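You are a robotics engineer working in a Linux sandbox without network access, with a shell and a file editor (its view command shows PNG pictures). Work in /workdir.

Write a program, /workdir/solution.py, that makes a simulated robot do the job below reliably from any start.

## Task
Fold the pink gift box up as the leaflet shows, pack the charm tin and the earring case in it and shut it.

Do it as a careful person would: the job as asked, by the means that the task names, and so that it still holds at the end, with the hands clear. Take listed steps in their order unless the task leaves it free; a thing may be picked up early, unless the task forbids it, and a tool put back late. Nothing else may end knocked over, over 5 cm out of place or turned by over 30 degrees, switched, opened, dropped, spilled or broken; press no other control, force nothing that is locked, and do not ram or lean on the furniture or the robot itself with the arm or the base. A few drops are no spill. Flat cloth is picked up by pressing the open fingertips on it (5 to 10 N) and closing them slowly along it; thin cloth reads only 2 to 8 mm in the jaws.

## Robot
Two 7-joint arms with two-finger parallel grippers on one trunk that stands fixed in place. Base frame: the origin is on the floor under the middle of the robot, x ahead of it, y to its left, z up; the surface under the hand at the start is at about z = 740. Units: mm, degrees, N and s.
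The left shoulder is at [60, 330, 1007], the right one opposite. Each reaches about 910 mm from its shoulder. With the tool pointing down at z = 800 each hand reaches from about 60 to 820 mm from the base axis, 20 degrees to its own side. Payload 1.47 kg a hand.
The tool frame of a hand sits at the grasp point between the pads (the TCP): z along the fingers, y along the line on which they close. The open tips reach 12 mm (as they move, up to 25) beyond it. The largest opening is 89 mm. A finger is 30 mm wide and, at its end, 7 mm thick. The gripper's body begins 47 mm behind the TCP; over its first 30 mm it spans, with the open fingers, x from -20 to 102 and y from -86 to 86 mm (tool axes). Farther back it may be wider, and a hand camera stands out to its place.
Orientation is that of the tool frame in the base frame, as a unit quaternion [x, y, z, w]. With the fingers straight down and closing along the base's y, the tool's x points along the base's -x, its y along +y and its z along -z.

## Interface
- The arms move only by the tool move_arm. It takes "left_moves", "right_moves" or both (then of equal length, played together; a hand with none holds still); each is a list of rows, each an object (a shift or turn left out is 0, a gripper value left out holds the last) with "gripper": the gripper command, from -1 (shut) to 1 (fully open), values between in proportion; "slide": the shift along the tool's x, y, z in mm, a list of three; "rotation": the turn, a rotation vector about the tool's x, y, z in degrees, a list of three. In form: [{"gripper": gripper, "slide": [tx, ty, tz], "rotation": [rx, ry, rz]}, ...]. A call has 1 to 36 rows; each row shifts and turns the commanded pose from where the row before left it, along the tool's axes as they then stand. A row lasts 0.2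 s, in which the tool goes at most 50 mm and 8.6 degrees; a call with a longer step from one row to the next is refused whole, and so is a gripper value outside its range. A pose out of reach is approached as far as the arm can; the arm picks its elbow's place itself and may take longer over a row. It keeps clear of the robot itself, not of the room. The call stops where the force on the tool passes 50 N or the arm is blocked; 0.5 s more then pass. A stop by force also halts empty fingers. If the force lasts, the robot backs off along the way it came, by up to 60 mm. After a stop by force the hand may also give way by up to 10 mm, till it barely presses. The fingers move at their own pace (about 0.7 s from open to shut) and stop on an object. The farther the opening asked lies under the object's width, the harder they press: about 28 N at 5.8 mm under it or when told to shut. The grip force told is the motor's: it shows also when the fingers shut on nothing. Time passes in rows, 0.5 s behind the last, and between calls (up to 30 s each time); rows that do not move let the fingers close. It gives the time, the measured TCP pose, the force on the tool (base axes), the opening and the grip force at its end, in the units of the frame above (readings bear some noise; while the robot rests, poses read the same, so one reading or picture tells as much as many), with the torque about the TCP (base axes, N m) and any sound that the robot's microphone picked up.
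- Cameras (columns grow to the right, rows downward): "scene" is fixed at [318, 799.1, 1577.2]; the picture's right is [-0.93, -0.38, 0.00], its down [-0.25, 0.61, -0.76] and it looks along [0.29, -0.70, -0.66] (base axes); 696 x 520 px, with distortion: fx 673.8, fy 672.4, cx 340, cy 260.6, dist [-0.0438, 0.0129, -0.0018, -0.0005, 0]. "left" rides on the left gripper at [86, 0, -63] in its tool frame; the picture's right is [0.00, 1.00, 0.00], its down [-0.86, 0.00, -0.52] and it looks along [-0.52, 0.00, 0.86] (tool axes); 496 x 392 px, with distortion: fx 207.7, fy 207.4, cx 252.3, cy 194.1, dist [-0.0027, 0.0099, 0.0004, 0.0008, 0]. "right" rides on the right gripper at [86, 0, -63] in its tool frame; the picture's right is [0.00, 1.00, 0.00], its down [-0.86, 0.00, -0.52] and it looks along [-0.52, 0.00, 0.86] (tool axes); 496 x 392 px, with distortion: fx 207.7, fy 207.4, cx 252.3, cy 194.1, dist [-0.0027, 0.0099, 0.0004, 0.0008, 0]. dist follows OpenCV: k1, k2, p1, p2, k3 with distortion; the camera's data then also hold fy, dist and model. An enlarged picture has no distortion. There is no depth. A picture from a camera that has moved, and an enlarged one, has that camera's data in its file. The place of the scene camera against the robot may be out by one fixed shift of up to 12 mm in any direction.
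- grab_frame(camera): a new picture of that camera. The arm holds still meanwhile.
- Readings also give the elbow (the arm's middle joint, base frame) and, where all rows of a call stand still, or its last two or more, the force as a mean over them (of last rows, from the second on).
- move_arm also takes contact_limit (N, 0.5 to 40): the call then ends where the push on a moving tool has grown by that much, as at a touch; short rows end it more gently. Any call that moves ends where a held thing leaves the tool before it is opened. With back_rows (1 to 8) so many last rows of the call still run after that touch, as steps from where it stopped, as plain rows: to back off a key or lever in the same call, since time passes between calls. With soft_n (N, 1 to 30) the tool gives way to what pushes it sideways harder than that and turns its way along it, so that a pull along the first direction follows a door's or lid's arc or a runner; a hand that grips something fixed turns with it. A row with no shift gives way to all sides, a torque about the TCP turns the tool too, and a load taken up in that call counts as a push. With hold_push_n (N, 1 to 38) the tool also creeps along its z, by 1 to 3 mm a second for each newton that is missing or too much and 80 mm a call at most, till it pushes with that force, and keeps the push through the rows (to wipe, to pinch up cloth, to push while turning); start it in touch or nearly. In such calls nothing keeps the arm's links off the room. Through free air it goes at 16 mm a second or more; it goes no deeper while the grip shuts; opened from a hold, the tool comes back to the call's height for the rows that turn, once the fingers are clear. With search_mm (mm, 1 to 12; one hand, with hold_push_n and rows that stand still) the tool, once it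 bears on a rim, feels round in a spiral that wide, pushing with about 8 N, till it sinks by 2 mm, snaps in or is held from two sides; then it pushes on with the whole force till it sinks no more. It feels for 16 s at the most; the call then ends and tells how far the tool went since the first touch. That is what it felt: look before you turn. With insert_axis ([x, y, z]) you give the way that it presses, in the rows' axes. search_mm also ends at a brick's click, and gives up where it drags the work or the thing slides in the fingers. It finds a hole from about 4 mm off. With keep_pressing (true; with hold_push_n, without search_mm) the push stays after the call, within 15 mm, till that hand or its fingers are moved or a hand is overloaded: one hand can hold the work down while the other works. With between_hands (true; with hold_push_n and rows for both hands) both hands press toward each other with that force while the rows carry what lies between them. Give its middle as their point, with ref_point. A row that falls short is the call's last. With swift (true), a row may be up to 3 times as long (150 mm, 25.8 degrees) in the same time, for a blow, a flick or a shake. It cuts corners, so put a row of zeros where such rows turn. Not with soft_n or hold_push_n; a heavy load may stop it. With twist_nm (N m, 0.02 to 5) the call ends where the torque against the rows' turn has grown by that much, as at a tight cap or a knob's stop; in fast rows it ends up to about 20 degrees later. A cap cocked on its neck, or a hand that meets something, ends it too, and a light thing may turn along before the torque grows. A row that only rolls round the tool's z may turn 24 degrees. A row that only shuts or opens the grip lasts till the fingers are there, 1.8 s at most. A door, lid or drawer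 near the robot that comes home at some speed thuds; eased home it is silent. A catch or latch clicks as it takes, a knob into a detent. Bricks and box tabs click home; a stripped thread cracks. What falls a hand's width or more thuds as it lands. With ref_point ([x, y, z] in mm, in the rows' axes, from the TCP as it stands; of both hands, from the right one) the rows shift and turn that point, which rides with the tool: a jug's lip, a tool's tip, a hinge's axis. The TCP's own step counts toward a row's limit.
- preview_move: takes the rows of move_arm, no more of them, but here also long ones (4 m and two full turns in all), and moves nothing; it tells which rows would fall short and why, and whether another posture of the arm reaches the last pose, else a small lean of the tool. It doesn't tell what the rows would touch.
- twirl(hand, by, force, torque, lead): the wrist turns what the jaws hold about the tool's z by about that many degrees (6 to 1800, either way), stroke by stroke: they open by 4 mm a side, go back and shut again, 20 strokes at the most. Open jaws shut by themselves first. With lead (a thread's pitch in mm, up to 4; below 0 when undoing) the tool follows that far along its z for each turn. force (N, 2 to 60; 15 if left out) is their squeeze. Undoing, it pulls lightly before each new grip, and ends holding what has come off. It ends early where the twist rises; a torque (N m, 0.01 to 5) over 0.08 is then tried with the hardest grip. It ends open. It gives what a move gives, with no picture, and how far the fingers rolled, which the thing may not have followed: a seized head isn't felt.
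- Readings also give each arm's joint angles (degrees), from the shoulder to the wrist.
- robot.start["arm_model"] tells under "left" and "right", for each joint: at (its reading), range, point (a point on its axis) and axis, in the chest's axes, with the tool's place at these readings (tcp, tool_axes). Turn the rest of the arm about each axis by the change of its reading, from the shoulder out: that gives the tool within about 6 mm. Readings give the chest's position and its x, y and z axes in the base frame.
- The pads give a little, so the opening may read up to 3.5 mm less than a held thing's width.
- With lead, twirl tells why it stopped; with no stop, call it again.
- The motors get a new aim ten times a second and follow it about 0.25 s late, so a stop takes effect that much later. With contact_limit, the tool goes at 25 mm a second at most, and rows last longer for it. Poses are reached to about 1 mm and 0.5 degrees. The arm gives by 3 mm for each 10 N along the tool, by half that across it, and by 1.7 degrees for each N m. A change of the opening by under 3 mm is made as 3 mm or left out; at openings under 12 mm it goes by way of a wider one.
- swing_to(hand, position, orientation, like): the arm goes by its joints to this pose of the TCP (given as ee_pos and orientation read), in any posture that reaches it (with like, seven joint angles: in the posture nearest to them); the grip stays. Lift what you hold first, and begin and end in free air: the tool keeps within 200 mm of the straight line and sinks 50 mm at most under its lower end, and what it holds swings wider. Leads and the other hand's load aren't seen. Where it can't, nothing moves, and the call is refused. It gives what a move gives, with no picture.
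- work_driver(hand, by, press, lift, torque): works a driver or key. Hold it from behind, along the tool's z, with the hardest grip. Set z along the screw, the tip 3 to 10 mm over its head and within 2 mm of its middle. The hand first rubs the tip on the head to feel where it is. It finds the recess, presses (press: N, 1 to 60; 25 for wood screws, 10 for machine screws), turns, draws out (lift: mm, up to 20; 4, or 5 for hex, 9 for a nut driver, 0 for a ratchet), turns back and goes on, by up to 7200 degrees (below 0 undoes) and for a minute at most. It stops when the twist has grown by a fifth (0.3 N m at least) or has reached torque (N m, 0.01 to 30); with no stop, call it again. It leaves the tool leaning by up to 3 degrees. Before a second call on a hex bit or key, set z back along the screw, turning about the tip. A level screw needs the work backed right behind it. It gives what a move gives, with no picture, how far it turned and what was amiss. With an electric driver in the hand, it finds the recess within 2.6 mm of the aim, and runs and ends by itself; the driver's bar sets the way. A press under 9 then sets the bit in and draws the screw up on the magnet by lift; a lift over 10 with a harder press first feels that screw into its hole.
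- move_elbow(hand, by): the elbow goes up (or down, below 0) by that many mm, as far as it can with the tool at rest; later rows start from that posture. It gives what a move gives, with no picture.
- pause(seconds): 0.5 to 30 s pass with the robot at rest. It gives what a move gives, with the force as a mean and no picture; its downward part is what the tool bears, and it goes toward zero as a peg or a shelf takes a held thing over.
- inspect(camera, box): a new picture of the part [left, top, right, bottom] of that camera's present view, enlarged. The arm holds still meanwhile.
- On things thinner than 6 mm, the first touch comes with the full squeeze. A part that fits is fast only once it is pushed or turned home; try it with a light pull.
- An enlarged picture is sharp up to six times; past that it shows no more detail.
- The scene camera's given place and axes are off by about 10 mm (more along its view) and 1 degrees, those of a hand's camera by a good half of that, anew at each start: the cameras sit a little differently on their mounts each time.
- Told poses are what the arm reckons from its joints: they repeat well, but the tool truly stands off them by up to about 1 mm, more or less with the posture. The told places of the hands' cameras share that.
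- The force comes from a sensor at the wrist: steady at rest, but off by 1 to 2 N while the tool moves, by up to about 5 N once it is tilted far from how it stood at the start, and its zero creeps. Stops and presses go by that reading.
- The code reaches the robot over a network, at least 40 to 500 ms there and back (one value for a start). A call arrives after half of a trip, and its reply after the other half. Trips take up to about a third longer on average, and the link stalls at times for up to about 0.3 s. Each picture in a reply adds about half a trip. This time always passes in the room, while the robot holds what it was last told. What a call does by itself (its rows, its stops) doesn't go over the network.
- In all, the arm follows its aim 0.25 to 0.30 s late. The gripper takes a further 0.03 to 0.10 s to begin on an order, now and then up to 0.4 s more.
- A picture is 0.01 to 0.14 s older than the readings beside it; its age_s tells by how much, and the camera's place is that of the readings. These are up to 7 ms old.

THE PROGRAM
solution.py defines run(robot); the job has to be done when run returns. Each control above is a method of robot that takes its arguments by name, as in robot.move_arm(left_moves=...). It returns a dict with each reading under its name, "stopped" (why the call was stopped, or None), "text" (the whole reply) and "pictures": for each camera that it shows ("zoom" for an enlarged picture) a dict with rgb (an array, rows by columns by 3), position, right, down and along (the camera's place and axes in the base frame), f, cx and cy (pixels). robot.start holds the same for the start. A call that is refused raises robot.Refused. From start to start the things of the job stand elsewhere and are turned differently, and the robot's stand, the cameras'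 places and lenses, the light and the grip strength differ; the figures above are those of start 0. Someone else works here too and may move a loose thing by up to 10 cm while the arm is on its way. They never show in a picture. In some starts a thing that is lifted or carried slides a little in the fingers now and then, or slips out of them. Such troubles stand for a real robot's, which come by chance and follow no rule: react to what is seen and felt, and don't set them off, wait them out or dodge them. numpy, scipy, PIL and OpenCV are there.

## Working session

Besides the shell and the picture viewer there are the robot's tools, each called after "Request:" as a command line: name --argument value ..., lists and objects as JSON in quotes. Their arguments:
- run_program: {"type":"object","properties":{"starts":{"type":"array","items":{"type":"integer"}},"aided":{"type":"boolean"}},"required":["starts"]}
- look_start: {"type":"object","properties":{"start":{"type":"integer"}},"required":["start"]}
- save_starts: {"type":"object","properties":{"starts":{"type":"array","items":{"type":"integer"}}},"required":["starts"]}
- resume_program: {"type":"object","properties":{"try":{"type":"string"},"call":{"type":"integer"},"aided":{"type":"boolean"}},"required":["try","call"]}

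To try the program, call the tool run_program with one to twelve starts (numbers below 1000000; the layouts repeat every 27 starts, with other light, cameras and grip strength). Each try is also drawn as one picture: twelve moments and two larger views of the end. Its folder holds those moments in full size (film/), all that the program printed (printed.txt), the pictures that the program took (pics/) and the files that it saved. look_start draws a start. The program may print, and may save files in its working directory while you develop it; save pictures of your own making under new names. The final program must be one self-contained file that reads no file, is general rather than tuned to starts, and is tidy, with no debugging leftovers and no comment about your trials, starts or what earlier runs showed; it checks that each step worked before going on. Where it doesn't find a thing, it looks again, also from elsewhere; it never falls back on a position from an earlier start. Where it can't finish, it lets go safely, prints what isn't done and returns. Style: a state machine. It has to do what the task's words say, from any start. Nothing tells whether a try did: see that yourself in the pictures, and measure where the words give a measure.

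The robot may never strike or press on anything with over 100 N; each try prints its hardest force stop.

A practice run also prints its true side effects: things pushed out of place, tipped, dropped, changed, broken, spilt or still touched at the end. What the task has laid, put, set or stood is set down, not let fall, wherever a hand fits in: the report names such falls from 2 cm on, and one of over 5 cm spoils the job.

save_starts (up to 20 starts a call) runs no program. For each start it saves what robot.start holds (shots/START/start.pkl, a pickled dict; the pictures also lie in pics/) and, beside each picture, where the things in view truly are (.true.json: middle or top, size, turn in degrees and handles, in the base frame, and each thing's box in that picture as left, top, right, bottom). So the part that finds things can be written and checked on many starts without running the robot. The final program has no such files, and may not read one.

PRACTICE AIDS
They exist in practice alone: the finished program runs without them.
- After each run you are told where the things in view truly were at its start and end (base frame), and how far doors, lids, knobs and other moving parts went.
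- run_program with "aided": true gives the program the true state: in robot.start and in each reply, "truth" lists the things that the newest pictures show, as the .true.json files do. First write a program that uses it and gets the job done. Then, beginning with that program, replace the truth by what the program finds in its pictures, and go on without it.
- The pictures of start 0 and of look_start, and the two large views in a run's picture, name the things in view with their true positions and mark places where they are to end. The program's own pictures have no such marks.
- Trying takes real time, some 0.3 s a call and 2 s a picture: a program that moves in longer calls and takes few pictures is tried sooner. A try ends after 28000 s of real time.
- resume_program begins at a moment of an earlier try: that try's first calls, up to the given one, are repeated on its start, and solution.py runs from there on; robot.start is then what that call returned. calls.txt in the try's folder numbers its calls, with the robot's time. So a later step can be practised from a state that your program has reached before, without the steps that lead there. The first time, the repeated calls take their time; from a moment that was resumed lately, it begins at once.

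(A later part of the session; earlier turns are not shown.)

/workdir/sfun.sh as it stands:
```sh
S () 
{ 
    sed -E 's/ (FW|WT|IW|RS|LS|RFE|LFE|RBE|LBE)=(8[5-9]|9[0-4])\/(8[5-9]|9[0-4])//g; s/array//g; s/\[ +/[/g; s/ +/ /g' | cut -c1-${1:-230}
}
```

Request:
run_program --starts '[5,9,10,12]' --aided true

```text
start 5: the program ran to its end; ended at 800 s after 345 calls; force stops 0; side effects: none; picture: runs/076_start5/film.png
truly, at the start (base frame, mm): pink gift box middle [500.0, -112.0, 741.0], turned -72.0 degrees; charm tin middle [533.0, 123.0, 748.0], turned -159.0 degrees; pink gift box inside top [502.0, -112.0, 743.0], turned -72.0 degrees; earring case middle [409.0, -348.0, 748.0], turned 99.0 degrees; pink gift box left side middle [467.0, -10.0, 741.0], turned to -0.0 degrees (shut 90.0, open 0.0); pink gift box left back ear middle [555.0, 18.0, 741.0], turned to 0.0 degrees (shut 90.0, open 0.0); pink gift box left front ear middle [379.0, -38.0, 741.0], turned to -0.0 degrees (shut 90.0, open 0.0); pink gift box right front ear middle [444.0, -242.0, 741.0], turned to -0.0 degrees (shut 90.0, open 0.0); pink gift box left lid wing middle [644.0, 35.0, 741.0], turned to 0.0 degrees (shut 90.0, open 0.0); pink gift box right side middle [533.0, -214.0, 741.0], turned to -0.0 degrees (shut 90.0, open 0.0); pink gift box back wall middle [588.0, -84.0, 741.0], turned to -0.0 degrees (shut 90.0, open 0.0); pink gift box front wall middle [412.0, -140.0, 741.0], turned to -0.0 degrees (shut 90.0, open 0.0); pink gift box wall top middle [385.0, -149.0, 741.0], turned to -0.0 degrees (shut 90.0, open 0.0); pink gift box inner wall middle [357.0, -158.0, 741.0], turned to -0.0 degrees (shut 90.0, open 0.0); pink gift box lid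 middle [671.0, -57.0, 741.0], turned to -0.0 degrees (shut 90.0, open 0.0); pink gift box right back ear middle [620.0, -186.0, 741.0], turned to 0.0 degrees (shut 90.0, open 0.0)
truly, at the end (base frame, mm): pink gift box inside top [503.0, -26.0, 743.0], turned 0.0 degrees; pink gift box wall top middle [503.0, -92.0, 792.0], turned to 91.2 degrees (shut 90.0, open 0.0); pink gift box front wall middle [503.0, -95.0, 767.0], turned to 89.4 degrees (shut 90.0, open 0.0); pink gift box inner wall middle [503.0, -88.0, 767.0], turned to 88.1 degrees (shut 90.0, open 0.0); pink gift box lid flap middle [503.0, -83.0, 770.0], turned to 86.5 degrees (shut 90.0, open 0.0); pink gift box lid middle [503.0, -21.0, 792.0], turned to 93.3 degrees (shut 90.0, open 0.0); pink gift box back wall middle [503.0, 40.0, 767.0], turned to 87.6 degrees (shut 90.0, open 0.0); pink gift box left side middle [422.0, -28.0, 767.0], turned to 90.9 degrees (shut 90.0, open 0.0); pink gift box left lid wing middle [426.0, -24.0, 773.0], turned to 90.5 degrees (shut 90.0, open 0.0)
truly, parts that move: pink gift box left side turns from 90 (shut) to 0 (open) degrees: -0 at the start, -0.1 to 134.7 on the way, 90.9 at the end; pink gift box left back ear turns from 90 (shut) to 0 (open) degrees: 0 at the start, -1 to 172 on the way, 89.5 at the end; pink gift box left front ear turns from 90 (shut) to 0 (open) degrees: -0 at the start, -1.1 to 152.8 on the way, 89.6 at the end; pink gift box right front ear turns from 90 (shut) to 0 (open) degrees: -0 at the start, -3.6 to 149.1 on the way, 89.6 at the end; pink gift box left lid wing turns from 90 (shut) to 0 (open) degrees: 0 at the start, 0 to 172 on the way, 90.5 at the end; pink gift box right side turns from 90 (shut) to 0 (open)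 degrees: -0 at the start, -0 to 136.4 on the way, 90.9 at the end; pink gift box back wall turns from 90 (shut) to 0 (open) degrees: -0 at the start, -0.7 to 90.5 on the way, 87.6 at the end; pink gift box front wall turns from 90 (shut) to 0 (open) degrees: -0 at the start, -0 to 90.5 on the way, 89.4 at the end
log 124
Trouble in packing the earring case: the earring case is not in the fingers

start 9: the program ran to its end; ended at 1177 s after 567 calls; force stops 0; side effects: none; picture: runs/076_start9/film.png
truly, at the start (base frame, mm): pink gift box middle [551.0, 3.0, 741.0], turned 29.0 degrees; charm tin middle [619.0, 283.0, 748.0], turned -97.0 degrees; pink gift box inside top [550.0, 4.0, 743.0], turned 29.0 degrees; earring case middle [666.0, -266.0, 748.0], turned 0.0 degrees; pink gift box lid flap middle [424.0, 231.0, 741.0], turned to 0.0 degrees (shut 90.0, open 0.0); pink gift box lid middle [464.0, 159.0, 741.0], turned to -0.0 degrees (shut 90.0, open 0.0); pink gift box left lid wing middle [379.0, 115.0, 741.0], turned to 0.0 degrees (shut 90.0, open 0.0); pink gift box right lid wing middle [547.0, 209.0, 741.0], turned to 0.0 degrees (shut 90.0, open 0.0); pink gift box back wall middle [506.0, 83.0, 741.0], turned to -0.0 degrees (shut 90.0, open 0.0); pink gift box left back ear middle [413.0, 31.0, 741.0], turned to 0.0 degrees (shut 90.0, open 0.0); pink gift box right back ear middle [600.0, 135.0, 741.0], turned to 0.0 degrees (shut 90.0, open 0.0); pink gift box left side middle [458.0, -49.0, 741.0], turned to -0.0 degrees (shut 90.0, open 0.0); pink gift box right side middle [645.0, 55.0, 741.0], turned to -0.0 degrees (shut 90.0, open 0.0)
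truly, at the end (base frame, mm): pink gift box middle [504.0, -23.0, 741.0], turned 0.0 degrees; charm tin middle [547.0, -21.0, 751.0], turned -99.0 degrees; pink gift box inside top [504.0, -21.0, 743.0], turned 0.0 degrees; earring case middle [389.0, -178.0, 748.0], turned 90.0 degrees; pink gift box lid flap middle [504.0, 189.0, 856.0], turned to 61.2 degrees (shut 90.0, open 0.0); pink gift box left lid wing middle [427.0, 131.0, 819.0], turned to 90.3 degrees (shut 90.0, open 0.0); pink gift box lid middle [504.0, 139.0, 802.0], turned to 1.2 degrees (shut 90.0, open 0.0); pink gift box right lid wing middle [581.0, 131.0, 819.0], turned to 90.2 degrees (shut 90.0, open 0.0); pink gift box wall top middle [504.0, -87.0, 792.0], turned to 91.4 degrees (shut 90.0, open 0.0); pink gift box front wall middle [504.0, -90.0, 767.0], turned to 89.5 degrees (shut 90.0, open 0.0); pink gift box inner wall middle [504.0, -83.0, 767.0], turned to 87.8 degrees (shut 90.0, open 0.0); capsule sign middle [640.0, 660.0, 788.0], turned -90.0 degrees; pink gift box back wall middle [504.0, 65.0, 755.0], turned to 31.6 degrees (shut 90.0, open 0.0); pink gift box left back ear middle [452.0, 40.0, 767.0], turned to 90.1 degrees (shut 90.0, open 0.0); pink gift box left side middle [423.0, -23.0, 767.0], turned to 90.9 degrees (shut 90.0, open 0.0)
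truly, parts that move: pink gift box lid flap turns from 90 (shut) to 0 (open) degrees: 0 at the start, 0 to 120.1 on the way, 61.2 at the end; pink gift box lid turns from 90 (shut) to 0 (open) degrees: -0 at the start, -0.2 to 10.4 on the way, 1.2 at the end; pink gift box left lid wing turns from 90 (shut) to 0 (open) degrees: 0 at the start, 0 to 172 on the way, 90.3 at the end; pink gift box right lid wing turns from 90 (shut) to 0 (open) degrees: 0 at the start, 0 to 172 on the way, 90.2 at the end; pink gift box back wall turns from 90 (shut) to 0 (open) degrees: -0 at the start, -0.6 to 86.1 on the way, 31.6 at the end; pink gift box left back ear turns from 90 (shut) to 0 (open) degrees: 0 at the start, -2.3 to 172 on the way, 90.1 at the end; pink gift box right back ear turns from 90 (shut) to 0 (open) degrees: 0 at the start, -4.3 to 172 on the way, 89.8 at the end; pink gift box left side turns from 90 (shut) to 0 (open) degrees: -0 at the start, -0.1 to 135.6 on the way, 90.9 at the end
log 126
Trouble in packing the earring case: the earring case is not in the fingers
Trouble in packing the earring case: the earring case is not to be seen
Trouble in packing the earring case: the earring case is not to be seen
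Trouble in packing the earring case: the earring case is not to be seen
Trouble in packing the earring case: the earring case is not to be seen
Trouble in packing the earring case: the earring case is not to be seen
Not done: packing the earring case; checking the contents; shutting the lid

start 10: the program ran to its end; ended at 724 s after 339 calls; force stops 0; side effects: none; picture: runs/076_start10/film.png
truly, at the start (base frame, mm): pink gift box middle [503.0, 11.0, 741.0], turned -97.0 degrees; charm tin middle [488.0, 207.0, 748.0], turned 98.0 degrees; pink gift box inside top [505.0, 11.0, 743.0], turned -97.0 degrees; earring case middle [537.0, -240.0, 748.0], turned 128.0 degrees; pink gift box left front ear middle [425.0, 129.0, 741.0], turned to -0.0 degrees (shut 90.0, open 0.0); pink gift box left side middle [517.0, 117.0, 741.0], turned to -0.0 degrees (shut 90.0, open 0.0); pink gift box wall top middle [383.0, 27.0, 741.0], turned to -0.0 degrees (shut 90.0, open 0.0); pink gift box front wall middle [411.0, 23.0, 741.0], turned to -0.0 degrees (shut 90.0, open 0.0); pink gift box inner wall middle [355.0, 30.0, 741.0], turned to -0.0 degrees (shut 90.0, open 0.0); pink gift box right front ear middle [398.0, -83.0, 741.0], turned to -0.0 degrees (shut 90.0, open 0.0); pink gift box right side middle [489.0, -95.0, 741.0], turned to -0.0 degrees (shut 90.0, open 0.0); pink gift box left back ear middle [608.0, 105.0, 741.0], turned to 0.0 degrees (shut 90.0, open 0.0); pink gift box right back ear middle [580.0, -107.0, 741.0], turned to 0.0 degrees (shut 90.0, open 0.0); pink gift box back wall middle [595.0, -1.0, 741.0], turned to -0.0 degrees (shut 90.0, open 0.0); pink gift box left lid wing middle [696.0, 83.0, 741.0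], turned to 0.0 degrees (shut 90.0, open 0.0); pink gift box right lid wing middle [671.0, -108.0, 741.0], turned to 0.0 degrees (shut 90.0, open 0.0)
truly, at the end (base frame, mm): pink gift box inside top [505.0, -23.0, 743.0], turned 0.0 degrees; pink gift box wall top middle [505.0, -88.0, 793.0], turned to 89.2 degrees (shut 90.0, open 0.0); pink gift box front wall middle [505.0, -91.0, 767.0], turned to 89.4 degrees (shut 90.0, open 0.0); pink gift box inner wall middle [505.0, -84.0, 767.0], turned to 90.0 degrees (shut 90.0, open 0.0); pink gift box lid flap middle [505.0, -79.0, 770.0], turned to 86.7 degrees (shut 90.0, open 0.0); pink gift box back wall middle [505.0, 43.0, 767.0], turned to 87.5 degrees (shut 90.0, open 0.0); pink gift box lid middle [505.0, -17.0, 792.0], turned to 93.0 degrees (shut 90.0, open 0.0); pink gift box left lid wing middle [428.0, -20.0, 773.0], turned to 89.4 degrees (shut 90.0, open 0.0); pink gift box left side middle [423.0, -24.0, 767.0], turned to 89.3 degrees (shut 90.0, open 0.0)
truly, parts that move: pink gift box left front ear turns from 90 (shut) to 0 (open) degrees: -0 at the start, -0.5 to 154.8 on the way, 89.6 at the end; pink gift box left side turns from 90 (shut) to 0 (open) degrees: -0 at the start, -0 to 134.4 on the way, 89.3 at the end; pink gift box wall top turns from 90 (shut) to 0 (open) degrees: -0 at the start, -0 to 91.2 on the way, 89.2 at the end; pink gift box front wall turns from 90 (shut) to 0 (open) degrees: -0 at the start, -0 to 90.5 on the way, 89.4 at the end; pink gift box inner wall turns from 90 (shut) to 0 (open) degrees: -0 at the start, -0 to 110.8 on the way, 90 at the end; pink gift box right front ear turns from 90 (shut) to 0 (open) degrees: -0 at the start, -1.4 to 154.2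 on the way, 89.6 at the end; pink gift box right side turns from 90 (shut) to 0 (open) degrees: -0 at the start, -0 to 135 on the way, 89.3 at the end; pink gift box left back ear turns from 90 (shut) to 0 (open) degrees: 0 at the start, -0.4 to 172 on the way, 89.5 at the end
log 125
Trouble in packing the earring case: the earring case is not in the fingers

start 12: the program ran to its end; ended at 889 s after 348 calls; force stops 0; side effects: none; picture: runs/076_start12/film.png
truly, at the start (base frame, mm): pink gift box middle [576.0, -115.0, 741.0], turned -87.0 degrees; charm tin middle [709.0, 208.0, 748.0], turned -56.0 degrees; pink gift box inside top [578.0, -115.0, 743.0], turned -87.0 degrees; earring case middle [617.0, -404.0, 748.0], turned -59.0 degrees; capsule sign middle [690.0, 610.0, 788.0], turned -90.0 degrees; sign rest middle [690.0, 610.0, 751.0], turned -90.0 degrees; pink gift box right front ear middle [489.0, -226.0, 741.0], turned to -0.0 degrees (shut 90.0, open 0.0); pink gift box right side middle [581.0, -222.0, 741.0], turned to -0.0 degrees (shut 90.0, open 0.0); pink gift box inner wall middle [427.0, -122.0, 741.0], turned to -0.0 degrees (shut 90.0, open 0.0); pink gift box wall top middle [455.0, -120.0, 741.0], turned to -0.0 degrees (shut 90.0, open 0.0); pink gift box front wall middle [484.0, -119.0, 741.0], turned to -0.0 degrees (shut 90.0, open 0.0); pink gift box right back ear middle [673.0, -218.0, 741.0], turned to 0.0 degrees (shut 90.0, open 0.0); pink gift box left front ear middle [479.0, -12.0, 741.0], turned to -0.0 degrees (shut 90.0, open 0.0); pink gift box back wall middle [669.0, -111.0, 741.0], turned to -0.0 degrees (shut 90.0, open 0.0)
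truly, at the end (base frame, mm): pink gift box inside top [505.0, -24.0, 743.0], turned -1.0 degrees; pink gift box wall top middle [504.0, -89.0, 793.0], turned to 90.1 degrees (shut 90.0, open 0.0); pink gift box front wall middle [504.0, -92.0, 767.0], turned to 89.4 degrees (shut 90.0, open 0.0); pink gift box inner wall middle [504.0, -85.0, 767.0], turned to 89.1 degrees (shut 90.0, open 0.0); pink gift box lid flap middle [504.0, -80.0, 769.0], turned to 86.3 degrees (shut 90.0, open 0.0); pink gift box back wall middle [505.0, 42.0, 767.0], turned to 87.6 degrees (shut 90.0, open 0.0); pink gift box lid middle [505.0, -18.0, 791.0], turned to 93.4 degrees (shut 90.0, open 0.0); pink gift box left side middle [423.0, -24.0, 767.0], turned to 89.4 degrees (shut 90.0, open 0.0)
truly, parts that move: pink gift box right front ear turns from 90 (shut) to 0 (open) degrees: -0 at the start, -0.9 to 153.3 on the way, 89.6 at the end; pink gift box right side turns from 90 (shut) to 0 (open) degrees: -0 at the start, -0 to 134.7 on the way, 89.4 at the end; pink gift box inner wall turns from 90 (shut) to 0 (open) degrees: -0 at the start, -0 to 110.7 on the way, 89.1 at the end; pink gift box wall top turns from 90 (shut) to 0 (open) degrees: -0 at the start, -0.1 to 92.2 on the way, 90.1 at the end; pink gift box front wall turns from 90 (shut) to 0 (open) degrees: -0 at the start, -0 to 90.5 on the way, 89.4 at the end; pink gift box right back ear turns from 90 (shut) to 0 (open) degrees: 0 at the start, -0.9 to 172 on the way, 89.5 at the end; pink gift box left front ear turns from 90 (shut) to 0 (open) degrees: -0 at the start, -0.4 to 155 on the way, 89.6 at the end; pink gift box back wall turns from 90 (shut) to 0 (open) degrees: -0 at the start, -0.6 to 90.5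 on the way, 87.6 at the end
log 127
Trouble in packing the earring case: the earring case is not in the fingers
Trouble in packing the earring case: the earring case is not in the fingers
```

```bash
cd /workdir && ls && wc -l src/*.py
```

```text
__pycache__
data
dev.py
devrun.py
estat.py
exp.txt
exp1.py
exp2.py
exp_22.txt
exp_49.txt
exp_76.txt
exp_roll.py
final.py
final_065.py
final_071.py
jl
jstat.py
kin.py
lg
lib.py
logs
looks.py
mont.py
my
p1.py
p2.py
pic.py
pics
rect.py
replay.py
runs
sfun.sh
shots
sm
solution.py
solution_devstub.py
solution_devstub2.py
src
src_ctx10
src_ctx6
src_ctx7
src_ctx8
src_ctx9
start0
state
steps.py
sub.py
t1.py
t10.py
t11.py
t12.py
t13.py
t14.py
t15.py
t16.py
t17.py
t18.py
t19.py
t2.py
t20.py
t21.py
t22.py
t23.py
t24.py
t25.py
t26.py
t27.py
t28.py
t29.py
t3.py
t30.py
t31.py
t32.py
t4.py
t5.py
t6.py
t7.py
t8.py
t9.py
unused.py
   67 src/a_head.py
  172 src/b_arms.py
   97 src/c_box.py
  303 src/d_vision.py
  151 src/e_bench.py
  345 src/f_fold.py
  202 src/g_carry.py
  388 src/h_job.py
 1725 total
```

```bash
cd /workdir && . ./sfun.sh; sed -n '/== pack_case/,$p' logs/126.txt | sed -E 's/\| true.*//' | cut -c1-220 | head -120; ls runs/076_start9/pics | tail -60
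```

```text
530_right.json
530_right.png
534_left.json
534_left.png
538_right.json
538_right.png
540_right.json
540_right.png
544_left.json
544_left.png
549_right.json
549_right.png
553_left.json
553_left.png
555_left.json
555_left.png
557_left.json
557_left.png
559_left.json
559_left.png
561_left.json
561_left.png
563_left.json
563_left.png
568_left.json
568_left.png
572_right.json
572_right.png
574_right.json
574_right.png
576_right.json
576_right.png
578_right.json
578_right.png
583_left.json
583_left.png
587_right.json
587_right.png
591_left.json
591_left.png
595_right.json
595_right.png
597_right.json
597_right.png
601_left.json
601_left.png
605_right.json
605_right.png
609_left.json
609_left.png
611_left.json
611_left.png
613_left.json
613_left.png
615_left.json
615_left.png
618_left.json
618_left.png
620_left.json
620_left.png
```

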